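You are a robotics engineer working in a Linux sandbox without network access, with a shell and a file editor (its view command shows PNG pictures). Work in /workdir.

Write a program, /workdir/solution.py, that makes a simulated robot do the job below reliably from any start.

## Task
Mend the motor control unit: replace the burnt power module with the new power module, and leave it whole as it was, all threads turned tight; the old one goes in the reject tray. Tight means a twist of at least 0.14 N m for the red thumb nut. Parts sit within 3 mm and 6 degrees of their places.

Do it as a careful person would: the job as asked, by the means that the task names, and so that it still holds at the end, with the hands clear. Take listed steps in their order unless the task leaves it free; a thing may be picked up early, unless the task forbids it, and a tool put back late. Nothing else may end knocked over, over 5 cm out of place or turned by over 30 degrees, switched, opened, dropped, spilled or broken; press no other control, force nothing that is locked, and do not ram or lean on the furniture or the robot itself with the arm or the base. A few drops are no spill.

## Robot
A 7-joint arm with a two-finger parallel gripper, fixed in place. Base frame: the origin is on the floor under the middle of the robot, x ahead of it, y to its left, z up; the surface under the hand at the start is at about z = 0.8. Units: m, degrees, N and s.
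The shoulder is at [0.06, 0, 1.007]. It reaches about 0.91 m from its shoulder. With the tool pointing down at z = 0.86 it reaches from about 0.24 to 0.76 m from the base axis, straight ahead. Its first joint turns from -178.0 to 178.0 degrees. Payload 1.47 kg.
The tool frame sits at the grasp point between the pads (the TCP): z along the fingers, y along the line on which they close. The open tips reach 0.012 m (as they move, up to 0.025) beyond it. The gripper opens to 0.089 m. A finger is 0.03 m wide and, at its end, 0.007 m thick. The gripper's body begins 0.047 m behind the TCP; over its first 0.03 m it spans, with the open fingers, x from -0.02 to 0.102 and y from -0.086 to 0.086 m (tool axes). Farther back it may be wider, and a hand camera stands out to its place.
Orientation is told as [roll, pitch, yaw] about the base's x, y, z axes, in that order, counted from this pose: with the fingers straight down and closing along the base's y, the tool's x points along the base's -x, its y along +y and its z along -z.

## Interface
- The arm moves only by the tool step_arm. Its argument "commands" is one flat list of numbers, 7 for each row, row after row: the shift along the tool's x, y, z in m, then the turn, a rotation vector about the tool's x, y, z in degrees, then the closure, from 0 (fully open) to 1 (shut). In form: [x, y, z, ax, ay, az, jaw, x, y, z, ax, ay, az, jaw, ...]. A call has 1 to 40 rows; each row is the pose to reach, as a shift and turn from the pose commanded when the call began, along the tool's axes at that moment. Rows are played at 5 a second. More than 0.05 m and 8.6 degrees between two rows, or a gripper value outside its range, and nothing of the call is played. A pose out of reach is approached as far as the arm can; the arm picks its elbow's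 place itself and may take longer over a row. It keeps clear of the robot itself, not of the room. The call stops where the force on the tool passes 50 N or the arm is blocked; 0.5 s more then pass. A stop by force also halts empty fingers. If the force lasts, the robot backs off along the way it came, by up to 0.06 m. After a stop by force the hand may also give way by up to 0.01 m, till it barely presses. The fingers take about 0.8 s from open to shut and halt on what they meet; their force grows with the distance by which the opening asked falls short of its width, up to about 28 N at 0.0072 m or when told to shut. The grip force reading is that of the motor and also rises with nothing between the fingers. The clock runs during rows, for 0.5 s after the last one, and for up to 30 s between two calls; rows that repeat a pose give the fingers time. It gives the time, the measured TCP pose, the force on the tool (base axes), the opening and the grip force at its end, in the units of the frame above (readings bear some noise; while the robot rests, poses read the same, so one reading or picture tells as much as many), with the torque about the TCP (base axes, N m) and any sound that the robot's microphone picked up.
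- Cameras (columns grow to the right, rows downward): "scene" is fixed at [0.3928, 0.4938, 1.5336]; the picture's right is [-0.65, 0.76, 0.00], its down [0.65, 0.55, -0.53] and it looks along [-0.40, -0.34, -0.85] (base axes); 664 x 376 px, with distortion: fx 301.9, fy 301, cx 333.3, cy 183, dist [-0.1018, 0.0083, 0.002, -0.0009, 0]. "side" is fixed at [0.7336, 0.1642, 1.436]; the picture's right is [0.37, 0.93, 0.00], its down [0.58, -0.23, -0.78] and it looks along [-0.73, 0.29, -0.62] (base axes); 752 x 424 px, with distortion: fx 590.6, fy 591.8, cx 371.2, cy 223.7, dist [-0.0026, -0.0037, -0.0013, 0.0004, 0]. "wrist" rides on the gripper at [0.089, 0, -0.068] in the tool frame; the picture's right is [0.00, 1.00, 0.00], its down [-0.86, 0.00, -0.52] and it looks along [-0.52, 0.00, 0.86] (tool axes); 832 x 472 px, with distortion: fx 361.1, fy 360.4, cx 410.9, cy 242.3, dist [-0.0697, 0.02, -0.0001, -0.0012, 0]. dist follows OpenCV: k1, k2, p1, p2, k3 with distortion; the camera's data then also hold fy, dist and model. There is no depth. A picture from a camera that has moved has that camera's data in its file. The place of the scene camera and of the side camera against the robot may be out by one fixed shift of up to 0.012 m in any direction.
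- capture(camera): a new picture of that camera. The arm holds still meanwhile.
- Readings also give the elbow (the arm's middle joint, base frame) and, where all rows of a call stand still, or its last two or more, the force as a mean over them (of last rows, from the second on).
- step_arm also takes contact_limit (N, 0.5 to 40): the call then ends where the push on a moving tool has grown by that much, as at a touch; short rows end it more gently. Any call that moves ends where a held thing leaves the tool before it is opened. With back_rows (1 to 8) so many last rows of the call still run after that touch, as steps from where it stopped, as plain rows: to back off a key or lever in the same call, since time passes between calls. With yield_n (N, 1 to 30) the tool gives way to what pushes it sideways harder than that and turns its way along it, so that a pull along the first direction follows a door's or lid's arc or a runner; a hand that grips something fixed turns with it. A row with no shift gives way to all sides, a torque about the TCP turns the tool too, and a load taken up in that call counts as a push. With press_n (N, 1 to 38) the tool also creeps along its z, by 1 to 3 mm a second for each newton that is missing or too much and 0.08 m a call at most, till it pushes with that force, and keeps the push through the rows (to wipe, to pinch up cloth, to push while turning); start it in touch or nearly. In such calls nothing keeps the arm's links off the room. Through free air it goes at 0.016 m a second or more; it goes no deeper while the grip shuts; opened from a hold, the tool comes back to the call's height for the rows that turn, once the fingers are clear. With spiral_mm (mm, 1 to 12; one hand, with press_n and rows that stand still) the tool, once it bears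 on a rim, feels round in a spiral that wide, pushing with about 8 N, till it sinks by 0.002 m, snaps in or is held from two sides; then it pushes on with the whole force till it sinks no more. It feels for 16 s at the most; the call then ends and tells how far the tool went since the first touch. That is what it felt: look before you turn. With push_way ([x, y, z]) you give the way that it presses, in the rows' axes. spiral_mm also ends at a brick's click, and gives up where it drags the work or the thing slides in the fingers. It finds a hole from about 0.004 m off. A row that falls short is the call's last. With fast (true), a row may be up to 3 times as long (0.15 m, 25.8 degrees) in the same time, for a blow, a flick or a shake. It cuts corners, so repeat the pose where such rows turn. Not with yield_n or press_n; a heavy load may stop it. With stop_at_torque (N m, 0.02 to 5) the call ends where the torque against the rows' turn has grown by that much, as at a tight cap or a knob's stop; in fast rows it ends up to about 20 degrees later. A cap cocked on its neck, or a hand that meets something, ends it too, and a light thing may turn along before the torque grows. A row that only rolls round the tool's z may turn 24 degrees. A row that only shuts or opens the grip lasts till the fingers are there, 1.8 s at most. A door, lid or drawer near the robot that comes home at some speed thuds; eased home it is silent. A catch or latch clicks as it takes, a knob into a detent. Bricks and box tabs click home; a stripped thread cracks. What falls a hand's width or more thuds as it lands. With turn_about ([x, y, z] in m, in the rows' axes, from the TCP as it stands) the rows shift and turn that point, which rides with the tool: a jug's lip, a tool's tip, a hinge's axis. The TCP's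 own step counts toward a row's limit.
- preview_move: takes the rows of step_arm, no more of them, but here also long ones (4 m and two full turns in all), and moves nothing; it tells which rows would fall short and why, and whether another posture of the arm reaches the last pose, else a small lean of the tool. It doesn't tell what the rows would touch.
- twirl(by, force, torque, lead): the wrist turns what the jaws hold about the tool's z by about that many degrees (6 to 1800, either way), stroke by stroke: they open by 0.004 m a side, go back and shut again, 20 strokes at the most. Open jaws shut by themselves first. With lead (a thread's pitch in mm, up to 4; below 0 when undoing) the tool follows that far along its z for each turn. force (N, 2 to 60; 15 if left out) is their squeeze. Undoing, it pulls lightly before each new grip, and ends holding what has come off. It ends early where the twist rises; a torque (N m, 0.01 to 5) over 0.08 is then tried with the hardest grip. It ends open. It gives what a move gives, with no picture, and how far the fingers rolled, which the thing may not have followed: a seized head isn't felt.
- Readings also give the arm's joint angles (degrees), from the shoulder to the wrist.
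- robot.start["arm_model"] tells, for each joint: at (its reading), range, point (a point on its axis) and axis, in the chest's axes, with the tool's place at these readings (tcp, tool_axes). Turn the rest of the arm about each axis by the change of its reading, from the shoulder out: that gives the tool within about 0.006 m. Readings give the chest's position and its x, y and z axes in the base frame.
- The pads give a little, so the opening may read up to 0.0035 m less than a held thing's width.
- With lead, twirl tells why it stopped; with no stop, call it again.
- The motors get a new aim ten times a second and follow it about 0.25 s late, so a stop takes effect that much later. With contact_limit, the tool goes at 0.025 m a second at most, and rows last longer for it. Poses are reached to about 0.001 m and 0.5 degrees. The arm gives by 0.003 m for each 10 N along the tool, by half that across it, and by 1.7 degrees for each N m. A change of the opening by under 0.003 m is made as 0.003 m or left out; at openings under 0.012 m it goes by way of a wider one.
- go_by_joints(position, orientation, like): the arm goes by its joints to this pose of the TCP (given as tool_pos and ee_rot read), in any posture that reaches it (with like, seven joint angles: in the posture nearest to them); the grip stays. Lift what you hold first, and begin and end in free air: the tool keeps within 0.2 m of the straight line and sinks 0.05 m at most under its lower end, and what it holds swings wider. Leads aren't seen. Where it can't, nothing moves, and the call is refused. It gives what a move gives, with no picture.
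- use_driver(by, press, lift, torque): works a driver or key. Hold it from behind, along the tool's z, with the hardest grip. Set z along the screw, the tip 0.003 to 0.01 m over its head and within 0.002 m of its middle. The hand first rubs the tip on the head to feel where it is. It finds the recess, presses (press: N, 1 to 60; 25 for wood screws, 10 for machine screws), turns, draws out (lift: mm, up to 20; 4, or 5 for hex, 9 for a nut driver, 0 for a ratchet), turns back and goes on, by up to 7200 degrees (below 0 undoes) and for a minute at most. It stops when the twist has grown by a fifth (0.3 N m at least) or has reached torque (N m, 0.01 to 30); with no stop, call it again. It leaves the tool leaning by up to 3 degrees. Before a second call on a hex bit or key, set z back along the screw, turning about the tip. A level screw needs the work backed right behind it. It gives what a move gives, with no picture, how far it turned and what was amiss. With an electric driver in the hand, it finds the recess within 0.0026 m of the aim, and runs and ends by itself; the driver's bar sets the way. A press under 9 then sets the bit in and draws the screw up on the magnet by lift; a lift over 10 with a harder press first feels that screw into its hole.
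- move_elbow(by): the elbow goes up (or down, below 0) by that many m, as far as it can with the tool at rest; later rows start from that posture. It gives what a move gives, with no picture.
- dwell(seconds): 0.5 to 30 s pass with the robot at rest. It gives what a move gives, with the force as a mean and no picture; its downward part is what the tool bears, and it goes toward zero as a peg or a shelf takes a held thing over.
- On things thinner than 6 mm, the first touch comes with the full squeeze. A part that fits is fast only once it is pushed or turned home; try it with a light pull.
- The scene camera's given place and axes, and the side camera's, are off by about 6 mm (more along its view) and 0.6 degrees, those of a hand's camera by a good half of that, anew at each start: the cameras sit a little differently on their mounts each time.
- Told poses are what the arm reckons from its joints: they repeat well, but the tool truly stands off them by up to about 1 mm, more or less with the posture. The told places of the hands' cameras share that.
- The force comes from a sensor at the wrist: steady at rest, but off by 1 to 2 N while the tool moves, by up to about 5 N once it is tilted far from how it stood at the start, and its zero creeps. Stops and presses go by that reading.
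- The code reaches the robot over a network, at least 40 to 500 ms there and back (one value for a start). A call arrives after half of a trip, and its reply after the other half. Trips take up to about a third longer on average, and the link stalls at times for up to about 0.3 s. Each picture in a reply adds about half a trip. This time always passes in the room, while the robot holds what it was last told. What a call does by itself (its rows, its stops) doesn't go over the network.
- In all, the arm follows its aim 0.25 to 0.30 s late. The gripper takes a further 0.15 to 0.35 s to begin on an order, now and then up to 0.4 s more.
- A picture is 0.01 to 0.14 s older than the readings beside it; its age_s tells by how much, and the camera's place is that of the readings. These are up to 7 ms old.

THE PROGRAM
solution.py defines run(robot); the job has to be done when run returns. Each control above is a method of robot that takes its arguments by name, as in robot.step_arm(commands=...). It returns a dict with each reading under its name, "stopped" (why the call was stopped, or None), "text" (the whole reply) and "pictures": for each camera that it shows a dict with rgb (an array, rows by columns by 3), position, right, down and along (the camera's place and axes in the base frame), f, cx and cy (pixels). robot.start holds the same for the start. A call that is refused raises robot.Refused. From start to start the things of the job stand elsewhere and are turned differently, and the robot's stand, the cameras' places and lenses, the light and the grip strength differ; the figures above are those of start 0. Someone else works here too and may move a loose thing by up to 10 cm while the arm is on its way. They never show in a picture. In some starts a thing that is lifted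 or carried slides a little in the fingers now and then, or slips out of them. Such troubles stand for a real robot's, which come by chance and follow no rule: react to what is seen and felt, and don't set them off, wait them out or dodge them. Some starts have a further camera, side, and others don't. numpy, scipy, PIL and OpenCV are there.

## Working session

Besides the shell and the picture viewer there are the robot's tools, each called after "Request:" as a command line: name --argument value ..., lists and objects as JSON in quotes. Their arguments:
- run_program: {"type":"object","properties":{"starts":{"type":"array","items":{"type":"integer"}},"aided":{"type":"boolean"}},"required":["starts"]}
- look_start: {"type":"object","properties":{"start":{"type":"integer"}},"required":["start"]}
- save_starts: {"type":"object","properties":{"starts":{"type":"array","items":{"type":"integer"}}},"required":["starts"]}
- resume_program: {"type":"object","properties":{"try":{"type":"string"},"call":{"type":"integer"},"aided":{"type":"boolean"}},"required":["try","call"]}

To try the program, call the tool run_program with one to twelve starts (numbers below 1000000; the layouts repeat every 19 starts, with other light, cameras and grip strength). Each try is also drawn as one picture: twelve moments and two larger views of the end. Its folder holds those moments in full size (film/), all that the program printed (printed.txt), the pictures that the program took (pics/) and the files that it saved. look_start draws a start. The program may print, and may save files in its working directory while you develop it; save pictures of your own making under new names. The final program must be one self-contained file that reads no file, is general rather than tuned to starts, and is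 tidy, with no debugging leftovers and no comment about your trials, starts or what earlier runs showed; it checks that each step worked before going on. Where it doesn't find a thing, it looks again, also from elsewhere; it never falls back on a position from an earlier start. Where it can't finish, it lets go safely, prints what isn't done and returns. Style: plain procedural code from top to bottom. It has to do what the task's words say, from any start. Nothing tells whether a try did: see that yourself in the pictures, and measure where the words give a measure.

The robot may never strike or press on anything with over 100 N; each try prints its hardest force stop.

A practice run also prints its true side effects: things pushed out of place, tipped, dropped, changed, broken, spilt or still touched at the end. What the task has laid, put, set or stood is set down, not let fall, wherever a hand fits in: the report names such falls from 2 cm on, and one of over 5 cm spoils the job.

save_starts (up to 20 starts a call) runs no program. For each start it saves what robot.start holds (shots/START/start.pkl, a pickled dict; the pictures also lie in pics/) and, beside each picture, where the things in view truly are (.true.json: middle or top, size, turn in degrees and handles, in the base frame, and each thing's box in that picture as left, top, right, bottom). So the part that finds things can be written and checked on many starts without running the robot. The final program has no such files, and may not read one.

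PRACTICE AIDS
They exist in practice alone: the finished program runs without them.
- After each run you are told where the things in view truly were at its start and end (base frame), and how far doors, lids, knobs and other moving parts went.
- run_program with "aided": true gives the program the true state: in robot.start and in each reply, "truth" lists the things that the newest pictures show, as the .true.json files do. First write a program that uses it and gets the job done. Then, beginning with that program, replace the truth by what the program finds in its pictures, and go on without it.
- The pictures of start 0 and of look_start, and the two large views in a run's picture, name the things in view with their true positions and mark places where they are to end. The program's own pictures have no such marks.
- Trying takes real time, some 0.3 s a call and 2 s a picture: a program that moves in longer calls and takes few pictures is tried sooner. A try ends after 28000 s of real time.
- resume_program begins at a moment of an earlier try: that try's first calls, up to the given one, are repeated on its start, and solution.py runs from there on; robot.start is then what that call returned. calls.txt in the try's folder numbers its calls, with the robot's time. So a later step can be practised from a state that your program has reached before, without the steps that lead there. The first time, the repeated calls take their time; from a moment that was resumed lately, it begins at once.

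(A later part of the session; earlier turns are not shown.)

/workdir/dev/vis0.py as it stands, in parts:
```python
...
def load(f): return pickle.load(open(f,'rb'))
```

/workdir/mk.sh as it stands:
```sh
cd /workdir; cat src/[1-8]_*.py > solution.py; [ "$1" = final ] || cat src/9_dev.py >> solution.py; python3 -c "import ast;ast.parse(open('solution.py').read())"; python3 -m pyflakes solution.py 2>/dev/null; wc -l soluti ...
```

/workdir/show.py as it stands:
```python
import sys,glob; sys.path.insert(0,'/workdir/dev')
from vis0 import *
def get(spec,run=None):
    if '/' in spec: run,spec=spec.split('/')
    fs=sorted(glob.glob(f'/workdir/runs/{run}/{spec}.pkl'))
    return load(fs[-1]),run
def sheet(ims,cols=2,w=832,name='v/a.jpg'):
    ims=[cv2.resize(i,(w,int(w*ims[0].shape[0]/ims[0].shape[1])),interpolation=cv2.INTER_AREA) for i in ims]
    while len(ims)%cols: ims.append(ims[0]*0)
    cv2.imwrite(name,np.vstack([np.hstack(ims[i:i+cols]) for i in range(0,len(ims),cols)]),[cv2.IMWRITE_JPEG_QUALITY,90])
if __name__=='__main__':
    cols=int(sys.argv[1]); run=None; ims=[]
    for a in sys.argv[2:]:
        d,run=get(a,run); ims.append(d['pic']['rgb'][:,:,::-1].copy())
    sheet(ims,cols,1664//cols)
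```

```bash
cd /workdir && cat src/4_arm.py src/5_find.py
```

```text
# ---------------------------------------------------------------- the arm
# An aim is the tool's x, y, z and yaw, and its lean about the base's x and y.

def azimuth(place):
    return np.degrees(np.arctan2(place[1] - SHOULDER[1], place[0] - SHOULDER[0]))


def wrist_at(place, yaw):
    """The angle of the last joint with the tool at that place and yaw."""
    return wrap(azimuth(place) - 180 - yaw)


def yaw_at(place, wrist):
    return azimuth(place) - 180 - wrist


def lean_at(place, z):
    """The least outward lean of the fingers with which the arm reaches the place."""
    for angle in range(45):
        cos, sin = heading(angle)[:2]
        out, up = gap(place, SHOULDER) - 0.076 * cos - 0.247 * sin, z + 0.247 * cos - 0.076 * sin - SHOULDER[2]
        if np.hypot(out, up) < 0.635:
            break
    return angle * heading(azimuth(place) - 90)[:2]


def tool_at(aim):
    return make_pose(aim[:3], turn([aim[4], aim[5], 0]) @ turn(aim[3] * UP) @ TOOL_DOWN)


def aim_of(tool, wrist=0.0):
    """The aim for a tool pose, with the last joint within half a turn of the given angle."""
    place, axis = tool[:3, 3], np.cross(tool[:3, 2], UP)
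    lean = np.degrees(axis / np.sinc(np.arcsin(min(np.linalg.norm(axis), 1)) / np.pi))
    yaw = yaw_of(turn(-lean) @ tool[:3, :3] @ TOOL_DOWN)
    return np.array([*place, yaw_at(place, wrist + wrap(wrist_at(place, yaw) - wrist)), *lean[:2]])


def tool_now():
    reply = state['reply']
    return make_pose(reply['tool_pos'], Rotation.from_euler('xyz', reply['ee_rot'], degrees=True).as_matrix() @ TOOL_DOWN)


def height():
    return state['reply']['tool_pos'][2]


def push():
    """How hard the tool is pushed upward; below 0 it is pulled down."""
    return state['reply']['contact_force'][2]


def reading():
    return aim_of(tool_now(), state['reply']['joint angles'][6])


def carry_height():
    return CLEAR + (state['held']['hold'][2, 3] if state['held'] else 0.026)


def play(way, **options):
    """Run rows of (aim, opening of the jaws). Tells whether the tool got to the last of them."""
    start, rows = state['aim'], []
    for aim, opening in way:
        step = np.linalg.inv(tool_at(start)) @ tool_at(aim)
        rows += [*step[:3, 3], *Rotation.from_matrix(step[:3, :3]).as_rotvec(degrees=True), max(1 - opening / WIDE, 0)]
    reply = state['reply'] = state['robot'].step_arm(commands=[float(value) for value in rows], **options)
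    state['aim'], state['opening'] = way[-1]
    arrived = not reply['stopped'] and 'out of reach' not in reply['text']
    if "on the row's line" in reply['text'] and 'press_n' not in options:
        line, done = [(aim - start) / [MM, MM, MM, 1, 1, 1] for aim in (state['aim'], reading())]
        state['aim'] = start + (state['aim'] - start) * np.clip(done @ line / (line @ line + 1e-9), -0.2, 1)
    elif not arrived or 'press_n' in options:
        state['aim'] = reading()
    if state['held'] and reply['gripper_width'] < 0.4 * state['held']['part']['width']:
        raise Slipped
    return arrived


def move(aim, opening=None, step=0.04, rest=0, **options):
    """Go straight to the aim in rows of the given length, and stay there for some more rows."""
    start, change = state['aim'], np.array(aim, float) - state['aim']
    opening = state['opening'] if opening is None else opening
    only_rolls = np.allclose([*change[[0, 1, 2, 4, 5]], *start[4:]], 0)
    count = max(1, np.ceil(np.linalg.norm(change[:3]) / step),
                np.ceil(np.linalg.norm(change[3:]) / (23.5 if only_rolls else 7.6)))
    way = [(start + change * min(k / count, 1), opening) for k in range(1, int(count) + 1 + rest)]
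    return all(play(way[k:k + 40], **options) for k in range(0, len(way), 40))


def at_height(aim, z):
    return np.r_[aim[:2], z, aim[3:]]


def move_z(z, **options):
    return move(at_height(state['aim'], z), **options)


def rise(z, **options):
    """Go up into free air, where the reading tells again what the arm was last told."""
    if z > state['aim'][2] + 0.001:
        move_z(z, **options)
    error = np.linalg.inv(tool_at(state['aim'])) @ tool_now()
    if np.linalg.norm(error[:3, 3]) > 0.002 or Rotation.from_matrix(error[:3, :3]).magnitude() > 0.02:
        state['aim'] = reading()


def travel(aim, opening=None):
    """Go up, across and down to an aim in free air."""
    level = max(aim[2], carry_height())
    for _ in range(3):
        rise(carry_height())
        if (level == aim[2] or move(at_height(aim, level), opening)) and move(aim, opening, rest=1):
            return
    raise Unfinished('the arm cannot get to %s' % np.round(aim[:3], 2))


def over(place, z, wrist=None):
    """The aim above a place, by default with the last joint as it is."""
    if wrist is None:
        wrist = np.clip(yaw_at(state['aim'], 0) - state['aim'][3], -STROKE, STROKE)
    return np.array([place[0], place[1], z, yaw_at(place, wrist), *lean_at(place, z)])


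def settle(aim):
    """Go to a nearby aim and trim away what the arm falls short of it."""
    move(aim, step=0.02, rest=1)
    for _ in range(3):
        error = aim[:2] - tool_now()[:2, 3]
        if np.hypot(*error) < 0.0007:
            break
        move(state['aim'] + [*0.8 * error, 0, 0, 0, 0], rest=1)


def set_jaws(opening):
    play([(state['aim'], opening)])


def roll_rows(wrist, opening, lead=0.0):
    """Rows that turn the last joint to an angle, following a thread of the given pitch."""
    start = state['aim']
    by = yaw_at(start, wrist) - start[3]
    count = max(1, int(np.ceil(abs(by) / 23.5)))
    return [(start + np.array([0, 0, lead * by / 360, by, 0, 0]) * k / count, opening) for k in range(1, count + 1)]


def touch_down(expected, force=2.5, below=0.008, step=0.002):
    """Lower the tool until it bears on something. Gives the height there, or None if it meets nothing."""
    if state['aim'][2] > expected + 0.016:
        move_z(expected + 0.012, step=0.01, contact_limit=force + 2)
    last = np.inf
    for _ in range(6):
        if move_z(expected - below, step=step, contact_limit=force):
            return None
        if abs(height() - expected) < 0.002 or last - height() < 0.0007:
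            break
        last = height()
    return height()


def press(force, rows=12, **options):
    """Push down where the tool stands. Tells whether something snapped home."""
    play([(state['aim'], state['opening'])] * rows, press_n=force, **options)
    return 'snap' in state['reply']['text'].partition('heard')[2]


def ease_off():
    """Take back what is left of a push, and give way to what is left of it sideways."""
    if np.linalg.norm(state['reply']['contact_force']) > 3:
        press(1, 10, yield_n=1)


def comes_free():
    """Try the held thing with a light pull; if it holds fast, go back."""
    aim, z, before = state['aim'], height(), push()
    if move_z(aim[2] + 0.004, step=0.001, rest=2, contact_limit=3 + max(before, 0)):
        if height() > z + 0.002 and push() > min(before, 0) - 2.5:
            return True
    move(aim)
    return False


# ---------------------------------------------------------------- finding things

def look():
    """A view from the hand camera; what the hand holds counts as being in the way."""
    view = make_view(state['robot'].capture(camera='wrist')['pictures']['wrist'], state['reply']['gripper_width'])
    if state['held']:
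        part, hold = state['held']['part'], state['held']['hold']
        corners = apply(hold, [[x, y, z] for x, y in part['outline'] for z in (-0.002, part['plane'])])
        view['load'] = [np.c_[corners.min(axis=0) - 0.001, corners.max(axis=0) + 0.001]]
    return view


def survey(azimuths):
    """Views from high up, with the hand leaning so that its camera looks straight down."""
    views = []
    for angle in azimuths:
        place = SHOULDER + 0.49 * heading(angle)
        travel([*place[:2], BENCH + 0.33, yaw_at(place, 0), *31 * heading(angle - 90)[:2]], WIDE)
        views.append(look())
    return views


def distance_to(thing, points):
    """Level distance from the box around a thing, 0 inside it."""
    local = (np.asarray(points)[..., :2] - thing['pose'][:2, 3]) @ thing['pose'][:2, :2]
    return np.linalg.norm(np.maximum(np.abs(local) - thing['part']['outline'].max(axis=0), 0), axis=-1)


def others(thing):
    return [other for other in things.values()
            if other is not thing and other is not state['held'] and other['pose'] is not None]


def floors(thing, place=None):
    """The heights at which the thing can stand, at one place or anywhere."""
    found = [BENCH]
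    for other in others(thing):
        rest = RESTS.get((thing['part']['name'], other['part']['name']))
        if rest and (place is None or distance_to(other, place) == 0):
            found.append(other['pose'][2, 3] + rest)
    return sorted(set(np.round(found, 4)))


def patches(view, part, z):
    """The middles of the patches that have about the colour and size of the part."""
    camera, cell = view['camera'], 0.002
    grid = level_grid(camera[:3, 3] + camera[:3, 2] * (z - camera[2, 3]) / camera[2, 2], z + part['plane'], 320, cell)
    colours, seen = from_above(view, grid)
    mask = cv2.morphologyEx(cv2.inRange(colours, *part['tint']) * seen, cv2.MORPH_CLOSE, np.ones((7, 7)))
    _, _, stats, middles = cv2.connectedComponentsWithStats(mask)
    sizes = stats[1:, cv2.CC_STAT_AREA] * cell ** 2 / cv2.contourArea(part['outline'].astype(np.float32))
    return [np.r_[grid[0, 0, :2] + cell * middle, z] for middle, size in zip(middles[1:], sizes) if 0.1 < size < 2.5]


def refine(views, part, pose, spread=None):
    """Fit a rough pose. The cover's slots look alike, so its fit also starts one slot to either side."""
    shifts = (0, -0.007, 0.007) if part is COVER else (0,)
    spread = standing(part) if spread is None else spread
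    return max((fit(views, part, nudged(pose, [x, 0, 0, 0, 0, 0]), spread, (7, 4, 2)) for x in shifts),
               key=lambda result: result[1])


def guesses(views, thing, heights=None):
    """Rough poses of what looks like the thing anywhere in the views, the likeliest first."""
    part, found = thing['part'], []
    twins = [other for other in others(thing) if other['part'] is part]
    for view in views:
        for z in heights or floors(thing):
            for place in patches(view, part, z):
                if 0.2 < gap(place, SHOULDER) < 0.86 and (heights or z == floors(thing, place)[-1]):
                    score, pose = match(view, part, place, z, 0.4 * part['radius'] + 0.006)
                    if score > 0.45 and all(gap(pose[:3, 3], twin['pose'][:3, 3]) > 0.015 for twin in twins):
                        found.append((score, pose))
    poses = []
    for _, pose in sorted(found, key=lambda guess: -guess[0]):
        if all(gap(pose[:3, 3], better[:3, 3]) > 0.03 for better in poses):
            poses.append(pose)
    return poses


def recognise(view, thing, pose):
    """The thing's measured pose if the view shows it close to the given one, else None."""
    part = thing['part']
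    score, rough = match(view, part, pose[:3, 3], pose[2, 3], 0.014)
    if part['radius'] > 0.05:
        found, share = refine([view], part, pose)
        if share > 0.75:
            return found
    found, share = refine([view], part, rough)
    return found if score > 0.5 and share > 0.4 and score + share > 1.2 else None


def view_from_above(part, pose):
    travel(over(pose[:3, 3], max(pose[2, 3] + part['plane'] + part['radius'], carry_height())), WIDE)
    return look()


def landmark(thing):
    """What shows best where the thing is."""
    if not thing['on_unit']:
        return thing
    return things['cover'] if things['cover']['on_unit'] else things['unit']


def still_there(view, thing, slack=0.0):
    """Whether the view shows the thing about where it was. Shifts beyond the slack are noted."""
    mark = landmark(thing)
    pose = recognise(view, mark, mark['pose'])
    if pose is not None and gap(pose[:3, 3], mark['pose'][:3, 3]) >= slack:
        place_thing(mark, pose)
    return pose is not None


def locate(thing):
    """Measure a thing from above. If it is not where it was, look round, then survey the bench."""
    thing = landmark(thing)
    last = thing['pose']
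    for attempt in range(5):
        if attempt == 0:
            candidates = [last]
        elif attempt < 3:
            travel(over(last[:3, 3], BENCH + 0.22, 100 * (attempt - 1)), WIDE)
            candidates = [pose for pose in guesses([look()], thing) if gap(pose[:3, 3], last[:3, 3]) < 0.2]
        else:
            candidates = guesses(survey(azimuth(last[:3, 3]) + np.array([-30, 0, 30]) * (attempt - 2)), thing)
        for pose in candidates[:3]:
            pose = recognise(view_from_above(thing['part'], pose), thing, pose)
            if pose is not None:
                return place_thing(thing, pose)
    raise Unfinished('the %s is not to be seen' % thing['part']['name'])


def place_thing(thing, pose):
    """Note a thing's pose. What stands on it, or is fixed under it, has gone along."""
    last = thing['pose']
    if thing['part']['period'] == 180 and abs(wrap(yaw_of(pose) - yaw_of(last))) > 90:
        pose = nudged(pose, [0, 0, 0, 0, 0, 180])
    group = [thing]
    if thing['on_unit']:
        group = [other for other in things.values() if other['on_unit']]
    for member in group:
        member['pose'] = pose @ np.linalg.inv(last) @ member['pose']


def map_bench(views, middle):
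    """Note how much bare wood there is around each place of the bench."""
    cell = 0.004
    grid = level_grid(middle, BENCH, 130, cell)
    room = np.zeros(grid.shape[:2])
    for view in views:
        colours, seen = from_above(view, grid)
        wooden = seen & (cv2.inRange(colours, *WOODEN) > 0)
        if wooden.sum() > 500:
            wood = np.median(colours[wooden], axis=0)
            bare = wooden & (np.abs(colours - wood) < [0.17, 0.22, 0.8]).all(axis=2)
            bare = np.pad(cv2.medianBlur(bare.astype(np.uint8), 3)[1:-1, 1:-1], 1)
            room = np.maximum(room, cv2.distanceTransform(bare, cv2.DIST_L2, 5) * cell)
    state['bench'] = grid, room


def free_spot(thing, near):
    """A bare place close by, with room for the thing and for the fingers."""
    grid, room = state['bench']
    radius = thing['part']['radius']
    for other in others(thing):
        if other['part']['top'] > 0.03 and thing['part'] is not COVER:
            room = np.minimum(room, distance_to(other, grid) - 0.02)
        else:
            room = np.minimum(room, distance_to(other, grid))
        if 'spot' in other:
            room = np.minimum(room, np.linalg.norm(grid - other['spot'], axis=2) - other['part']['radius'] - 0.02)
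    out = np.linalg.norm(grid[..., :2] - SHOULDER[:2], axis=2)
    cost = np.linalg.norm(grid[..., :2] - near[:2], axis=2) + 15 * np.maximum(radius + 0.035 - room, 0)
    cost[(out < 0.28) | (out > 0.62) | (room < 0.85 * radius + 0.005)] = np.inf
    if np.isinf(cost.min()):
        raise Unfinished('there is no room for the %s' % thing['part']['name'])
    return grid[np.unravel_index(cost.argmin(), cost.shape)]
```

```bash
cd /workdir && cat src/6_hand.py
```

```text
# ---------------------------------------------------------------- taking and putting

def grip_pose(part, angle):
    """The tool in the part's frame, turned by the angle against it."""
    return make_pose(part['point'], turn(angle * UP) @ TOOL_DOWN)


def grasp_aim(thing, angle):
    aim = aim_of(thing['pose'] @ grip_pose(thing['part'], angle))
    lean = lean_at(aim, aim[2] + 0.04)
    if lean.any():
        aim[4:] = lean
        aim[2] += 0.02 * np.radians(np.linalg.norm(lean))
    return aim


def best_turns(thing, goal, wrist):
    """The turns of the hand, first those that keep the fingers clear and suit the last joint here and at the goal."""
    half = thing['part']['opening'] / 2
    fingers = [[x, side * (half + out), z] for x in (-0.015, 0, 0.015) for side in (-1, 1)
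               for out, z in ((0.009, 0.025), (0.016, 0.008), (0.03, -0.017), (0.05, -0.017))]

    def cost(angle):
        aim = grasp_aim(thing, angle)
        points = apply(tool_at(aim), fingers)
        room = min([np.maximum(distance_to(other, points), points[:, 2] - other['pose'][2, 3] - other['part']['top']).min()
                    for other in others(thing) if distance_to(other, aim[:3]) > 0] + [0.01])
        here = wrist_at(aim, aim[3])
        there = 0 if goal is None else wrist_at(goal[:3, 3], yaw_of(goal) + angle)
        return max(abs(here - wrist), abs(there)) + 1000 * (abs(here) > 145) - 15000 * room

    return sorted(thing['part']['turns'], key=cost)


def hole(side):
    """Where a stud comes through the cover."""
    return apply(things['cover']['pose'], [side * STUD_X, 0, 0.026])


def note_stud(nut):
    """A nut that is seen at a stud may be caught on its thread."""
    for side in (-1, 1):
        if things['cover']['on_unit'] and gap(nut['pose'][:3, 3], hole(side)) < 0.008:
            nut.update(on_unit=True, side=side)


def take_hold(thing, goal=None, wrist=0):
    """Close the fingers on a thing, wherever it now stands, and note how it sits in them."""
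    part, hindered = thing['part'], 0
    for _ in range(8):
        locate(thing)
        if part is NUT and not thing['on_unit']:
            note_stud(thing)
        turns = best_turns(thing, goal, wrist)
        angle = turns[3 * (hindered // 2) % len(turns)]
        before = grasp_aim(thing, angle)
        travel(at_height(before, before[2] + 0.035), part['opening'])
        view = look()
        if not still_there(view, thing):
            continue
        if part is NUT and thing['on_unit']:
            pose = recognise(view, thing, thing['pose'])
            if pose is None:
                thing['on_unit'] = False
                continue
            thing['pose'] = pose
        aim = grasp_aim(thing, angle)
        if gap(aim, before) > 0.006:
            continue
        settle(at_height(aim, aim[2] + 0.02))
        move_z(aim[2], step=0.005, contact_limit=4)
        if height() < aim[2] + 0.003 or move_z(aim[2], step=0.003, contact_limit=4):
            set_jaws(0)
            if abs(state['reply']['gripper_width'] - part['width']) < 0.003:
                return note_hold(thing, angle)
            set_jaws(max(part['opening'], state['reply']['gripper_width'] + 0.008))
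        hindered += 1
    raise Unfinished('the %s cannot be gripped' % part['name'])


def note_hold(thing, angle):
    """The fingers centre and square the part; the rest comes from the picture, while its height is still known."""
    part, view = thing['part'], look()
    x, _, z = apply(np.linalg.inv(view['tool']) @ thing['pose'], part['point'])
    pose = view['tool'] @ make_pose([x, 0, z]) @ np.linalg.inv(grip_pose(part, angle))
    fitted, share = fit([view], part, pose, [MM, MM, 0, 0, 0, 0.3 * bool(part['period'])], (5, 3, 2))
    thing['hold'] = thing['first_hold'] = np.linalg.inv(view['tool']) @ (fitted if share > 0.5 else pose)
    state['held'] = thing


def slide(view):
    """Measure the held thing anew. Gives how far it has slid in the fingers since it was gripped."""
    thing = state['held']
    start = view['tool'] @ thing['first_hold']
    pose, share = max((fit([dict(view, load=[])], thing['part'], nudged(start, [0, 0, -drop, 0, 0, 0]),
                           thing['part']['play'], (6, 3, 2)) for drop in (0, 0.003, 0.007)),
                      key=lambda result: result[1])
    if share < 0.45:
        return np.inf
    thing['hold'] = np.linalg.inv(view['tool']) @ pose
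    return np.linalg.norm(pose[:3, 3] - start[:3, 3])


def lift():
    """Raise the held thing straight up, gently at first."""
    aim = state['aim']
    if not move_z(aim[2] + 0.012, step=0.003, contact_limit=5):
        move(aim, step=0.003)
        raise Stuck
    state['held']['on_unit'], aim = False, state['aim']
    lean = lean_at(aim, carry_height())
    move(np.r_[aim[:2], max(carry_height(), aim[2]), aim[3], lean if lean.any() else aim[4:]], step=0.012)


def aim_for(goal):
    """The aim that brings the held thing to a pose, as level as the arm's reach allows."""
    thing = state['held']
    aim = aim_of(goal @ np.linalg.inv(thing['hold']))
    lean = lean_at(aim, carry_height())
    if lean.any():
        aim[4:] = lean
        aim[:3] += goal[:3, 3] - (tool_at(aim) @ thing['hold'])[:3, 3]
        aim[2] += 0.7 * thing['part']['radius'] * np.radians(np.linalg.norm(lean))
    return aim


def carry_over(place, yaw=None):
    """Carry the held thing over a place, by default without turning the last joint. Gives the aim for putting it there."""
    if yaw is None:
        yaw = yaw_of(tool_at(over(place, CLEAR)) @ state['held']['hold'])
    aim = aim_for(upright(place, place[2], yaw))
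    travel(at_height(aim, carry_height()))
    return aim


def let_go(thing):
    state['held'] = None
    set_jaws(thing['part']['opening'])
    move_z(state['aim'][2] + 0.02, step=0.007)


def release(z):
    """Let go of the held thing, which now stands at height z."""
    thing = state['held']
    pose = tool_now() @ thing['hold']
    thing['pose'] = upright(pose[:3, 3], z, yaw_of(pose))
    let_go(thing)


def put_aside(yaw=None):
    """Set the held thing down on a bare place close by."""
    thing = state['held']
    for _ in range(4):
        spot = free_spot(thing, thing.get('spot', state['aim']))
        aim = carry_over(spot, yaw)
        z = touch_down(aim[2])
        if z is not None and z < aim[2] + 0.011:
            return release(BENCH)
        grid, room = state['bench']
        room[np.linalg.norm(grid - spot, axis=2) < thing['part']['radius'] + 0.03] = 0
    raise Unfinished('the %s cannot be set down' % thing['part']['name'])
```

```bash
cd /workdir && cat src/7_job.py src/9_dev.py
```

```text
# ---------------------------------------------------------------- the steps of the job
# Each step tells whether it has worked. If not, it leaves the hand empty and is begun again.

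def add_thing(name, part, pose, on_unit=False):
    things[name] = dict(part=part, pose=pose, on_unit=on_unit)
    return things[name]


def calibrate_on_cover(pose):
    """Measure the cover from four sides, and with it the hand camera's mount. Gives the cover's pose or None."""
    views, poses = [], []
    for z, wrist in ((0.18, 0), (0.1, 0), (0.1, -90), (0.1, 90)):
        travel(over(pose[:3, 3], BENCH + z, wrist), WIDE)
        views.append(look())
        rough = [match(views[-1], COVER, pose[:3, 3], pose[2, 3] + error, 0.025, [yaw_of(pose)] if poses else None)[1]
                 for error in (0, -0.008, 0.008)]
        pose, share = max((refine(views[-1:], COVER, start, [0.004, 0.004, 0.006, 0.5, 0.5, 2]) for start in rough),
                          key=lambda result: result[1])
        if share < 0.7:
            return None
        poses.append(pose)
    correction, pose, miss = calibrate(views, poses)
    if miss > 1:
        return None
    state['correction'] = correction
    return pose


def find_everything(_):
    things.clear()
    cover = add_thing('cover', COVER, None)
    views = [make_view(picture) for picture in state['robot'].start['pictures'].values()]
    seen = [match(view, COVER, place, BENCH + 0.026, 0.03) for view in views for place in patches(view, COVER, BENCH + 0.026)
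            if 0.2 < gap(place, SHOULDER) < 0.8]
    middle = azimuth(max(seen, key=lambda guess: guess[0])[1][:3, 3] if seen else state['aim'])
    unit = add_thing('unit', UNIT, None)
    views, found = [], {}
    for spread in ([28, 0, -28], [-56, 56], [84, -84], [14, -14]):
        views += survey(np.clip(middle + np.array(spread), -150, 150))
        for name, part, z in (('cover', COVER, BENCH + 0.026), ('module', MODULE, BENCH), ('tray', TRAY, BENCH)):
            found[name] = guesses(views, dict(part=part), [z])
        if all(found.values()):
            break
    else:
        raise Unfinished('not to be seen: ' + ', '.join(name for name in found if not found[name]))
    cover['pose'] = calibrate_on_cover(found['cover'][0])
    if cover['pose'] is None:
        return False
    unit['pose'] = nudged(cover['pose'], [0, 0, -0.026, 0, 0, 0])
    cover['on_unit'] = unit['on_unit'] = True
    for name, side in (('first nut', -1), ('second nut', 1)):
        add_thing(name, NUT, upright(hole(side), BENCH + 0.052, 0), True)['side'] = side
    add_thing('new module', MODULE, found['module'][0])
    add_thing('tray', TRAY, found['tray'][0])
    map_bench(views, unit['pose'][:3, 3])
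    cover['spot'] = free_spot(cover, unit['pose'][:3, 3])
    return True


def regrip(wrist):
    """Open the fingers a little, turn them to an angle and shut them again. Tells whether they have the nut."""
    if play([(state['aim'], NUT['opening'])] + roll_rows(wrist, NUT['opening']), stop_at_torque=0.2):
        state['no_twist'] = state['reply']['wrist_torque'][2]
        set_jaws(0)
    return abs(state['reply']['gripper_width'] - NUT['width']) < 0.003


def screw(nut, wrist, **options):
    """Turn the gripped nut along its thread until the last joint is at an angle. Tells whether it went all the way."""
    z, seat = state['aim'][2], hole(nut['side'])[2]
    arrived = play(roll_rows(wrist, 0, PITCH if wrist < 0 or nut['pose'][2, 3] > seat else 0), **options)
    nut['pose'][2, 3] += state['aim'][2] - z
    return arrived


def unscrew(nut):
    """Turn the nut stroke by stroke until a light pull takes it along."""
    state['held'] = None
    while nut['pose'][2, 3] < BENCH + STUD_TOP + 0.004:
        screw(nut, -STROKE)
        if comes_free():
            state['held'] = nut
            return True
        if not regrip(STROKE):
            break
    else:
        nut['pose'][2, 3] = hole(nut['side'])[2] + 0.002
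    let_go(nut)
    return False


def take_off_nut(nut):
    take_hold(nut, wrist=STROKE if nut['on_unit'] else 0)
    if nut['on_unit'] and not unscrew(nut):
        return False
    lift()
    put_aside()
    return True


def take_off_cover(cover):
    first = cover['on_unit']
    take_hold(cover)
    if first and not comes_free():
        raise Unfinished('the cover does not lift')
    lift()
    put_aside()
    return True


def find_socket(unit):
    """With the cover off it shows which way round the unit stands."""
    view = view_from_above(UNIT, unit['pose'])
    yaw = yaw_of(unit['pose'])
    _, rough = match(view, UNIT, unit['pose'][:3, 3], BENCH, 0.01, [yaw, yaw + 180])
    pose, share = refine([view], UNIT, rough)
    if share < 0.7:
        locate(unit)
        return False
    unit['pose'], unit['cover_turn'] = pose, 180 * round(wrap(yaw_of(pose) - yaw) / 180)
    add_thing('burnt module', BURNT, socket(), True)
    return True


def socket():
    return things['unit']['pose'] @ make_pose(SOCKET)


def unplug():
    """Pull in small steps until the held module has left its socket."""
    start, before = height(), push()
    for _ in range(20):
        move_z(state['aim'][2] + 0.0015, rest=1)
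        if height() > start + 0.006 and push() > before - 2:
            return
        if height() > start + 0.012:
            break
    move_z(start, step=0.002)
    raise Unfinished('the burnt module does not come out')


def reject_burnt_module(burnt):
    tray = things['tray']
    locate(tray)
    take_hold(burnt)
    if burnt['on_unit']:
        unplug()
    lift()
    floor = apply(tray['pose'], [0, 0, 0.002])
    aim = carry_over(floor)
    if not still_there(look(), tray):
        put_aside()
        return False
    z = touch_down(aim[2])
    if z is None or z > aim[2] + 0.011:
        put_aside()
        return False
    release(floor[2])
    locate(burnt)
    return bool((np.abs(apply(np.linalg.inv(tray['pose']), burnt['pose'][:3, 3])[:2]) < [0.035, 0.02]).all())


def plug_in_new_module(module):
    unit = things['unit']
    locate(unit)
    take_hold(module, socket())
    leaned = np.linalg.norm(state['aim'][4:]) > 1.5
    lift()
    aim = aim_for(socket())
    if leaned or abs(wrist_at(aim, aim[3])) > 145:
        put_aside(yaw_of(socket()))
        return False
    travel(at_height(aim, carry_height()))
    view = look()
    if slide(view) > 0.002 or not still_there(view, unit):
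        put_aside(yaw_of(socket()))
        return False
    aim = aim_for(socket())
    settle(at_height(aim, aim[2] + 0.013))
    z = touch_down(aim[2] + 0.002, force=2)
    snapped = False
    if z is not None and z < aim[2] + 0.01:
        snapped = press(25, yield_n=2) if z < aim[2] + 0.004 else press(25, 15, spiral_mm=4)
        if not snapped and height() < aim[2] + 0.004:
            snapped = press(38, yield_n=2)
        ease_off()
    if z is None or height() > aim[2] + 0.003 or not snapped and comes_free():
        lift()
        put_aside(yaw_of(socket()))
        return False
    release(socket()[2, 3])
    module['on_unit'] = True
    return True


def cover_seat():
    unit = things['unit']
    return nudged(unit['pose'], [0, 0, 0.026, 0, 0, unit['cover_turn']])


def put_on_cover(cover):
    unit = things['unit']
    locate(unit)
    take_hold(cover, cover_seat())
    lift()
    aim = at_height(aim_for(cover_seat()), carry_height())
    sideways = heading(aim[3] + 90)
    travel(aim + [*0.14 * sideways * np.sign(sideways @ (state['aim'] - aim)[:3]), 0, 0, 0])
    if not still_there(look(), unit, 0.003):
        put_aside(yaw_of(cover_seat()))
        return False
    travel(at_height(aim_for(cover_seat()), carry_height()))
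    if slide(look()) > 0.008:
        put_aside(yaw_of(cover_seat()))
        return False
    aim = aim_for(cover_seat())
    settle(at_height(aim, aim[2] + 0.014))
    z = touch_down(aim[2], force=2)
    if z is not None and aim[2] + 0.003 < height():
        press(6, 10)
    if z is not None and aim[2] + 0.003 < height():
        press(9, 15, spiral_mm=4)
    ease_off()
    if z is None or abs(height() - aim[2]) > 0.003:
        lift()
        put_aside(yaw_of(cover_seat()))
        return False
    release(cover_seat()[2, 3])
    locate(cover)
    cover['on_unit'] = gap(cover['pose'][:3, 3], unit['pose'][:3, 3]) < 0.006 and cover['pose'][2, 3] > BENCH + 0.02
    return cover['on_unit']


def measure_stud(nut):
    """The foot of the nut's stud, seen from two sides. None if the unit has moved or the nut has slid."""
    views = []
    for wrist in (30, -STROKE):
        travel(over(hole(nut['side']), BENCH + 0.111, wrist))
        views.append(look())
        if not still_there(views[-1], things['cover']):
            return None
    if slide(views[-1]) > 0.002:
        return None
    stud = upright(hole(nut['side']), BENCH + 0.052, 0)
    pose, share = fit(views, STUD, stud, standing(STUD, 0.0015), (4, 3, 2))
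    return (pose if share > 0.6 and gap(pose[:3, 3], stud[:3, 3]) < 0.0025 else stud)[:3, 3]


def start_thread(nut, stud):
    """Set the nut on the stud's end and turn it about that, lightly pressed, until a pull shows that it has caught."""
    yaw = yaw_of(tool_at(over(stud, CLEAR, -STROKE)) @ nut['hold'])
    aim = aim_for(upright(stud, BENCH + STUD_TOP - 0.001, yaw))
    settle(at_height(aim, aim[2] + 0.006))
    z = touch_down(aim[2], below=0.004, step=0.001)
    if z is None or z > aim[2] + 0.004:
        return False
    start = state['aim']
    centre = apply(tool_at(start), nut['hold'][:3, 3])
    way = []
    for angle in np.linspace(0, -2 * STROKE, 33)[1:]:
        place = centre + turn(angle * UP) @ (start[:3] - centre) + UP * (PITCH * angle / 360 - 0.0007)
        way.append((np.r_[place, start[3] + angle, 0, 0], 0))
    play(way, stop_at_torque=0.12)
    if comes_free():
        return False
    state['held'] = None
    nut.update(on_unit=True, pose=upright(stud, BENCH + STUD_TOP - 0.0015, 0))
    set_jaws(NUT['opening'])
    move(np.r_[stud[:2], nut['pose'][2, 3] + NUT['point'][2], state['aim'][3], 0, 0])
    return True


def twist():
    """The torque against tightening, counted from the reading with open fingers."""
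    return state['reply']['wrist_torque'][2] - state['no_twist']


def feel_twist():
    """Turn the gripped nut on in small steps. Gives the twist that it has borne in at least three of them."""
    twists = []
    while len(twists) < 5 or len(twists) < 14 and np.median(twists[-5:]) < 1.25 * TIGHT:
        move(state['aim'] - [0, 0, 0, 4, 0, 0])
        twists.append(twist())
    return sorted(twists)[-3]


def tighten(nut):
    """Run the nut down to its seat and turn it tight. Gives the twist reached."""
    for _ in range(14):
        if not regrip(-STROKE):
            break
        arrived = screw(nut, STROKE, stop_at_torque=0.15)
        if (not arrived or twist() > 0.5 * TIGHT) and regrip(0):
            reached = feel_twist()
            if reached > 1.1 * TIGHT:
                return reached
    return 0.0


def put_on_nut(nut):
    take_hold(nut, wrist=-STROKE if nut['on_unit'] else 0)
    if not nut['on_unit']:
        lift()
        stud = measure_stud(nut)
        if stud is None or not start_thread(nut, stud):
            put_aside()
            locate(things['cover'])
            return False
    state['held'] = None
    reached = tighten(nut)
    let_go(nut)
    if reached and nut['pose'][2, 3] > hole(nut['side'])[2] + 0.002:
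        take_off_nut(nut)
        return False
    return reached > TIGHT


# ---------------------------------------------------------------- the job

STEPS = [('find the unit, the new module and the reject tray', find_everything, None),
         ('take off the first thumb nut', take_off_nut, 'first nut'),
         ('take off the second thumb nut', take_off_nut, 'second nut'),
         ('take off the cover', take_off_cover, 'cover'),
         ('find the socket', find_socket, 'unit'),
         ('put the burnt module in the reject tray', reject_burnt_module, 'burnt module'),
         ('plug in the new module', plug_in_new_module, 'new module'),
         ('put the cover back', put_on_cover, 'cover'),
         ('screw on the first thumb nut', put_on_nut, 'first nut'),
         ('screw on the second thumb nut', put_on_nut, 'second nut')]


def note_slip():
    """The thing has fallen somewhere under the hand."""
    thing, state['held'] = state['held'], None
    pose = tool_now() @ thing['hold']
    thing['on_unit'] = False
    thing['pose'] = upright(pose[:3, 3], floors(thing, pose[:3, 3])[-1], yaw_of(pose))
    rise(carry_height())


def work_at(step, thing):
    for _ in range(7):
        try:
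            if step(thing):
                return
        except Slipped:
            note_slip()
        except Stuck:
            let_go(state['held'])
    raise Unfinished('it did not work in several tries')


def clear_hands():
    """Set down what is still held, unless it is fast, and take the hand away."""
    try:
        if state['held'] and not state['held']['on_unit']:
            put_aside()
    except Unfinished:
        touch_down(BENCH + state['held']['hold'][2, 3] + 0.07, below=0.075)
    except Slipped:
        pass
    state['held'] = None
    set_jaws(max(state['opening'], min(state['reply']['gripper_width'] + 0.014, WIDE)))
    rise(BENCH + 0.115, step=0.02)
    travel(over(state['aim'], BENCH + 0.22))


def run(robot):
    state.clear()
    state.update(robot=robot, reply=robot.start, held=None, opening=WIDE, correction=np.zeros(6))
    state.update(aim=reading(), mount=np.linalg.inv(tool_now()) @ camera_of(robot.start['pictures']['wrist']))
    for index, (_, step, name) in enumerate(STEPS):
        try:
            work_at(step, things.get(name))
        except (Unfinished, robot.Refused) as trouble:
            print('Stopped: %s. Not done: %s.' % (trouble, '; '.join(words for words, _, _ in STEPS[index:])))
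            break
    else:
        print('The unit is mended and closed.')
    clear_hands()


# ---- development logging (not part of the final file)
import pickle, time, inspect, traceback
LOG = open('log.txt', 'w', buffering=1)
def log(*a): print(*a, file=LOG)
STD = ('clock','tool_pos','ee_rot','contact_force','wrist_torque','gripper_width','grasp_force','joint angles','elbow','chest position','chest axes',"joints allow a turn about the tool's z of",'mean force','stops so far','truth')
DEV = dict(n=0, truth=None)
def caller():
    names = [f.function for f in inspect.stack(0) if f.function not in ('caller','call','play','move','<genexpr>','<listcomp>','wrapped','look','move_z')]
    return '<'.join(names[:2])
def p3(p): return '(%.1f %.1f %.1f)' % tuple(np.array(p[:3]) * 1e3)
TRUE = {'cover':'control unit cover','unit':'motor control unit','new module':'power module','burnt module':'burnt power module','nut':'red thumb nut','reject tray':'reject tray'}
def err(part, pose):
    if pose is None: return 'None'
    o = '%s y%.1f t%.1f' % (p3(pose[:3, 3]), yaw_of(pose), tilt_of(pose))
    ts = [t for t in DEV['truth'] or [] if t['name'] == TRUE.get(part['name']) and 'centre' in t]
    if ts:
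        t = min(ts, key=lambda t: gap(t['centre'], pose[:3, 3]))
        c = apply(pose, [0, 0, part['top'] / 2])
        o += ' ERR%s y%.0f tt%s' % (p3(c - t['centre']), wrap(yaw_of(pose) - t['yaw'], part['period'] or 1), t.get('tilt'))
    return o
class Spy:
    def __init__(self, robot): self.robot = robot; self.start = robot.start; self.Refused = robot.Refused
    def __getattr__(self, name):
        def call(**kw):
            r = getattr(self.robot, name)(**kw); DEV['n'] += 1; who = caller()
            if r.get('truth'): DEV['truth'] = r['truth']
            if name == 'capture':
                log(f"[{DEV['n']}] PIC {who}")
                pickle.dump(dict(pic=r['pictures']['wrist'], r={k: v for k, v in {**state['reply'], **r}.items() if k != 'pictures'}, truth=r.get('truth'),
                                 corr=state.get('correction'), mount=state['mount'], things={k: {a: b for a, b in t.items() if a != 'part'} for k, t in things.items()}),
                            open(f"p{DEV['n']:03d}.pkl", 'wb'))
                return r
            ex = [l.split(';')[0][:90].replace('the force on the tool changed by as much as was asked', 'TOUCH') for l in r['text'].split('\n') if l and l.split(':')[0] not in STD and not l.startswith('the hardest')]
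            j = r['joint angles']
            log(f"[{DEV['n']}]", who, r['clock'], p3(r['tool_pos']), 'r', *r['ee_rot'], 'F', *r['contact_force'], 'Tz', r['wrist_torque'][2], 'w', r['gripper_width'], *(['g', r['grasp_force']] if who.startswith('set_jaws<take') else []), 'j7', j[6], *ex)
            return r
        return call
def spy(name, tell):
    inner = globals()[name]
    def wrapped(*a, **k):
        r = inner(*a, **k); log('  *', name, tell(r, *a, **k)); return r
    globals()[name] = wrapped
_match, _fit = match, fit
def match(*a, **k):
    r = _match(*a, **k); DEV['score'] = r[0]; return r
def fit(*a, **k):
    r = _fit(*a, **k); DEV.setdefault('shares', []).append(round(float(r[1]), 2)); return r
def shares(): return DEV.pop('shares', [])
spy('recognise', lambda r, v, t, p: '%s sc%.2f %s %s' % (t['part']['name'], DEV['score'], shares(), err(t['part'], r)))
spy('guesses', lambda r, v, t, h=None: '%s %s' % (t['part']['name'], [p3(p[:3, 3]) for p in r[:4]]))
spy('calibrate', lambda r, *a: '%s %s med %.2f %s %s' % (p3(r[0]), np.round(r[0][3:], 2), r[2], err(COVER, r[1]), shares()))
spy('note_hold', lambda r, t, a: '%s %s %s %s' % (t['part']['name'], p3(t['hold'][:3, 3]), shares(), err(t['part'], tool_now() @ t['hold'])))
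spy('slide', lambda r, v: '%.1f %s %s %s' % (r * 1e3, p3(state['held']['hold'][:3, 3]), shares(), err(state['held']['part'], v['tool'] @ state['held']['hold'])))
spy('free_spot', lambda r, t, n: '%s %s' % (t['part']['name'], p3(r)))
spy('measure_stud', lambda r, n: 'None' if r is None else '%s hole%s %s' % (p3(r), p3(r - hole(n['side'])), shares()))
spy('touch_down', lambda r, e, **k: 'None' if r is None else '%+.1f' % ((r - e) * 1e3))
spy('comes_free', lambda r: r)
spy('note_slip', lambda r: 'EVENT')
spy('tighten', lambda r, n: '%s z%.1f' % (r, n['pose'][2, 3] * 1e3))
spy('unscrew', lambda r, n: '%s z%.1f' % (r, n['pose'][2, 3] * 1e3))
_work_at, _run = work_at, run
def work_at(step, thing):
    def logged(t):
        log('== STEP', step.__name__, 'at call', DEV['n'])
        pickle.dump(dict(state={k: v for k, v in state.items() if k not in ('robot', 'reply', 'held')}, things={k: dict(t, part=t['part']['name']) for k, t in things.items()}), open(f"s{DEV['n']:03d}.pkl", 'wb'))
        try: r = step(t)
        except Stuck: log('== EVENT stuck'); raise
        if not r: log('== EVENT again', step.__name__)
        return r
    try: _work_at(logged, thing)
    except Unfinished as e:
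        log('== EVENT failed', e); raise
    except Exception as e:
        log('== EVENT failed', traceback.format_exc()[-900:]); raise
def run(robot):
    t0 = time.process_time()
    _run(Spy(robot)); log('cpu', time.process_time() - t0)
```

```bash
cd /workdir && bash mk.sh final && cat x/views.py && python3 -c "
import pickle
d=pickle.load(open('shots/0/start.pkl','rb'))
print(d['arm_model'])
" && cat tv.py t10.py ev.py
```

```text
1310 solution.py
def run(robot):
    restore(robot)
    print([(j['range']) for j in robot.start['arm_model']['joints']] if 'arm_model' in robot.start else list(robot.start))
    p = np.array([0.438, 0.378, 0.8])
    for wrist in (-110, 0, 110):
        travel(over(p, BENCH + 0.11, wrist), WIDE); look()
    for wrist in (-45, 45, 135):
        travel(over(p, BENCH + 0.07, wrist), WIDE); look()
    for place in ([0.55, 0.25], [0.05, 0.45], [0.3, 0.5], [0.4,0.22]):
      travel(over(place, BENCH + 0.15, 0), 0.05)
      for wrist in (-90, -45, 0, 45, 90):
        yaw = yaw_at(place, wrist)
        aim = np.array([*place, BENCH + 0.028, yaw, *70 * heading(yaw + 90)[:2]])
        rows = []
        for a in (at_height(aim, BENCH + 0.11), aim):
            st = np.linalg.inv(tool_at(state['aim'])) @ tool_at(a)
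            rows += [*st[:3, 3], *Rotation.from_matrix(st[:3, :3]).as_rotvec(degrees=True), 0.5]
        print(place, wrist, np.round(tool_at(aim)[2, :3], 2), robot.preview_move(commands=[float(v) for v in rows])['text'][:200].replace('\n', ' '))
{'at': [97.0, 1.57, 0.22, 102.43, -0.03, 76.04, -82.77], 'range': [[-175.0, 175.0], [-116.0, 118.0], [-175.0, 175.0], [-3.0, 181.0], [-175.0, 175.0], [-95.0, 178.0], [-175.0, 175.0]], 'point': [[0.06, 0.0, 0.0], [0.06, 0.0, 0.0], [0.059, 0.008, 0.2929], [0.0524, 0.06, 0.2914], [0.0083, 0.4083, 0.2838], [0.0083, 0.4083, 0.2838], [-0.0012, 0.4837, 0.1868]], 'axis': [[0.0, 0.0, 1.0], [-0.9925, -0.122, 0.0], [-0.0033, 0.0272, 0.9996], [-0.9921, -0.1257, 0.0001], [-0.122, 0.9626, -0.2419], [-0.9921, -0.1258, -0.0004], [0.0004, -0.0006, -1.0]], 'slides': [False, False, False, False, False, False, False], 'tcp': [-0.0011, 0.4836, 0.037], 'tool_axes': [[-1.0, 0.0001, -0.0004], [0.0001, 1.0, -0.0006], [0.0004, -0.0006, -1.0]]}
import sys,glob,pickle,time; sys.path.insert(0,'/workdir')
for f in ['1_head','2_shapes','3_vision','4_arm','5_find']: exec(open(f'/workdir/src/{f}.py').read())
from show import sheet
state['held']=None; state['correction']=np.zeros(6)
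def L(f):
    d=pickle.load(open(f,'rb')); r=d['r']
    if 'corr' in d: state['correction']=d['corr'] if d['corr'] is not None else np.zeros(6)
    tool=make_pose(r['tool_pos'],Rotation.from_euler('xyz',r['ee_rot'],degrees=True).as_matrix()@TOOL_DOWN)
    state['mount']=d['mount'] if 'mount' in d else np.linalg.inv(tool)@camera_of(d['pic'])
    v=make_view(d['pic'],r['gripper_width']); v['rgb']=d['pic']['rgb']; v['truth']=d['truth'] or []; v['file']=f; v['w']=r['gripper_width']; v['things']=d.get('things')
    return v
def tr(v,name): return [t for t in v['truth'] if t['name']==name and 'centre' in t]
def cal(run,verbose=True):
    state.pop('correction',None)
    vs=[L(f'runs/{run}/cal{k}.pkl') for k in range(4)]; t=tr(vs[0],'control unit cover')[0]
    poses=[];o=''
    for v in vs:
        sc,p=match(v,COVER,np.array(t['centre'])+[0.005,-0.005,0],0.826,0.025,None if not poses else [yaw_of(poses[0])])
        p,sh=max((fit([v],COVER,nudged(p,[dx,0,0,0,0,0]),[.004,.004,.006,.5,.5,2],(7,4,2)) for dx in(0,-.007,.007)),key=lambda x:x[1]); poses.append(p); o+=f' {sc:.2f}/{sh:.2f}'
    c,p,e=calibrate(vs,poses); state['correction']=c
    if verbose: print(run,o,np.round(c[:3]*1e3,1),np.round(c[3:],2),'err',np.round((p[:2,3]-t['centre'][:2])*1e3,1),round(wrap(yaw_of(p)-t['yaw'],180),1),'med',round(e,2))
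    return p
def overlay(v,part,pose,h=None,size=416):
    c=project(v,apply(pose,[0,0,part['plane']])); 
    if h is None: h=np.abs(project(v,apply(pose,part['edges'][:,:3]))-c).max()*1.25+6
    k=size/(2*h); M=np.array([[k,0,-(c[0]-h)*k],[0,k,-(c[1]-h)*k]])
    im=cv2.warpAffine(v['rgb'][:,:,::-1].copy(),M,(size,size),flags=cv2.INTER_CUBIC)
    for q in project(v,apply(pose,part['edges'][:,:3])): cv2.circle(im,tuple(((q-c+h)*k).round().astype(int)),1,(255,0,255),-1)
    pts,pix,n,_=find_edges(v,part,pose,2)
    for q in pix: cv2.circle(im,tuple(((q-c+h)*k).round().astype(int)),1,(0,255,255),-1)
    return im
RUNS=[f'015_start{s}' for s in (0,1,3,4,5,6,7,8)]
if __name__=='__main__':
    for r in RUNS+['006_start0','006_start2','006_start13']:
        t0=time.time(); cal(r)
    print(time.time()-t0)
import sys
from tv import *
ims=[]
for f in sys.argv[1:]:
    v=L('runs/'+f+'.pkl'); ims.append(v['rgb'][:,:,::-1].copy())
    print(f,[(t['name'],np.round(t['centre'],3).tolist(),t.get('yaw'),t.get('tilt')) for t in v['truth'] if 'centre' in t and any(k in t['name'] for k in('nut','unit','module'))])
sheet(ims,2,700)
import sys,glob,re
for d in sorted(sum((glob.glob(f'runs/{a}*') for a in sys.argv[1:]),[]), key=lambda s:(s[:8],int(s.split('start')[1]))):
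    try: L=open(d+'/log.txt').read().split('\n')
    except: continue
    o=[];tw=[];cur=[];mx=0;n=0
    for l in L:
        m=re.match(r'\[(\d+)\]',l)
        if m: n=int(m.group(1))
        if 'EVENT' in l: o.append(f'{n}:'+l.replace('== EVENT','').replace('  * ','').strip())
        if 'feel_twist' in l: cur.append(re.search(r'Tz (\S+)',l).group(1).replace('0.','.'))
        if '* tighten' in l: tw.append(' '.join(cur)+' '+l.split()[-1]); cur=[]
        if '* unscrew' in l: o.append(l.split()[2][0]+l.split()[3])
        if '* recognise' in l and l.endswith('None'): o.append(f'{n}:no-'+l.split()[2])
        if '* slide' in l and float(l.split()[2])>1.2: o.append(f'{n}:slide'+l.split()[2])
        if 'regrip' in l and 'stopped' in l: o.append(f'{n}:regripstop')
        if 'heard' in l and not re.search('snap|pop',l): o.append(f'{n}:'+l[l.index('heard'):][:40])
        m=re.search(r' F (\S+) (\S+) (\S+)',l)
        if m:
            f=(float(m.group(1))**2+float(m.group(2))**2)**.5
            if f>mx: mx=f;mxn=n
    print(d[5:],' | '.join(o),'|| tw',' / '.join(tw),'|| Flat %.0f@%d'%(mx,mxn))
```

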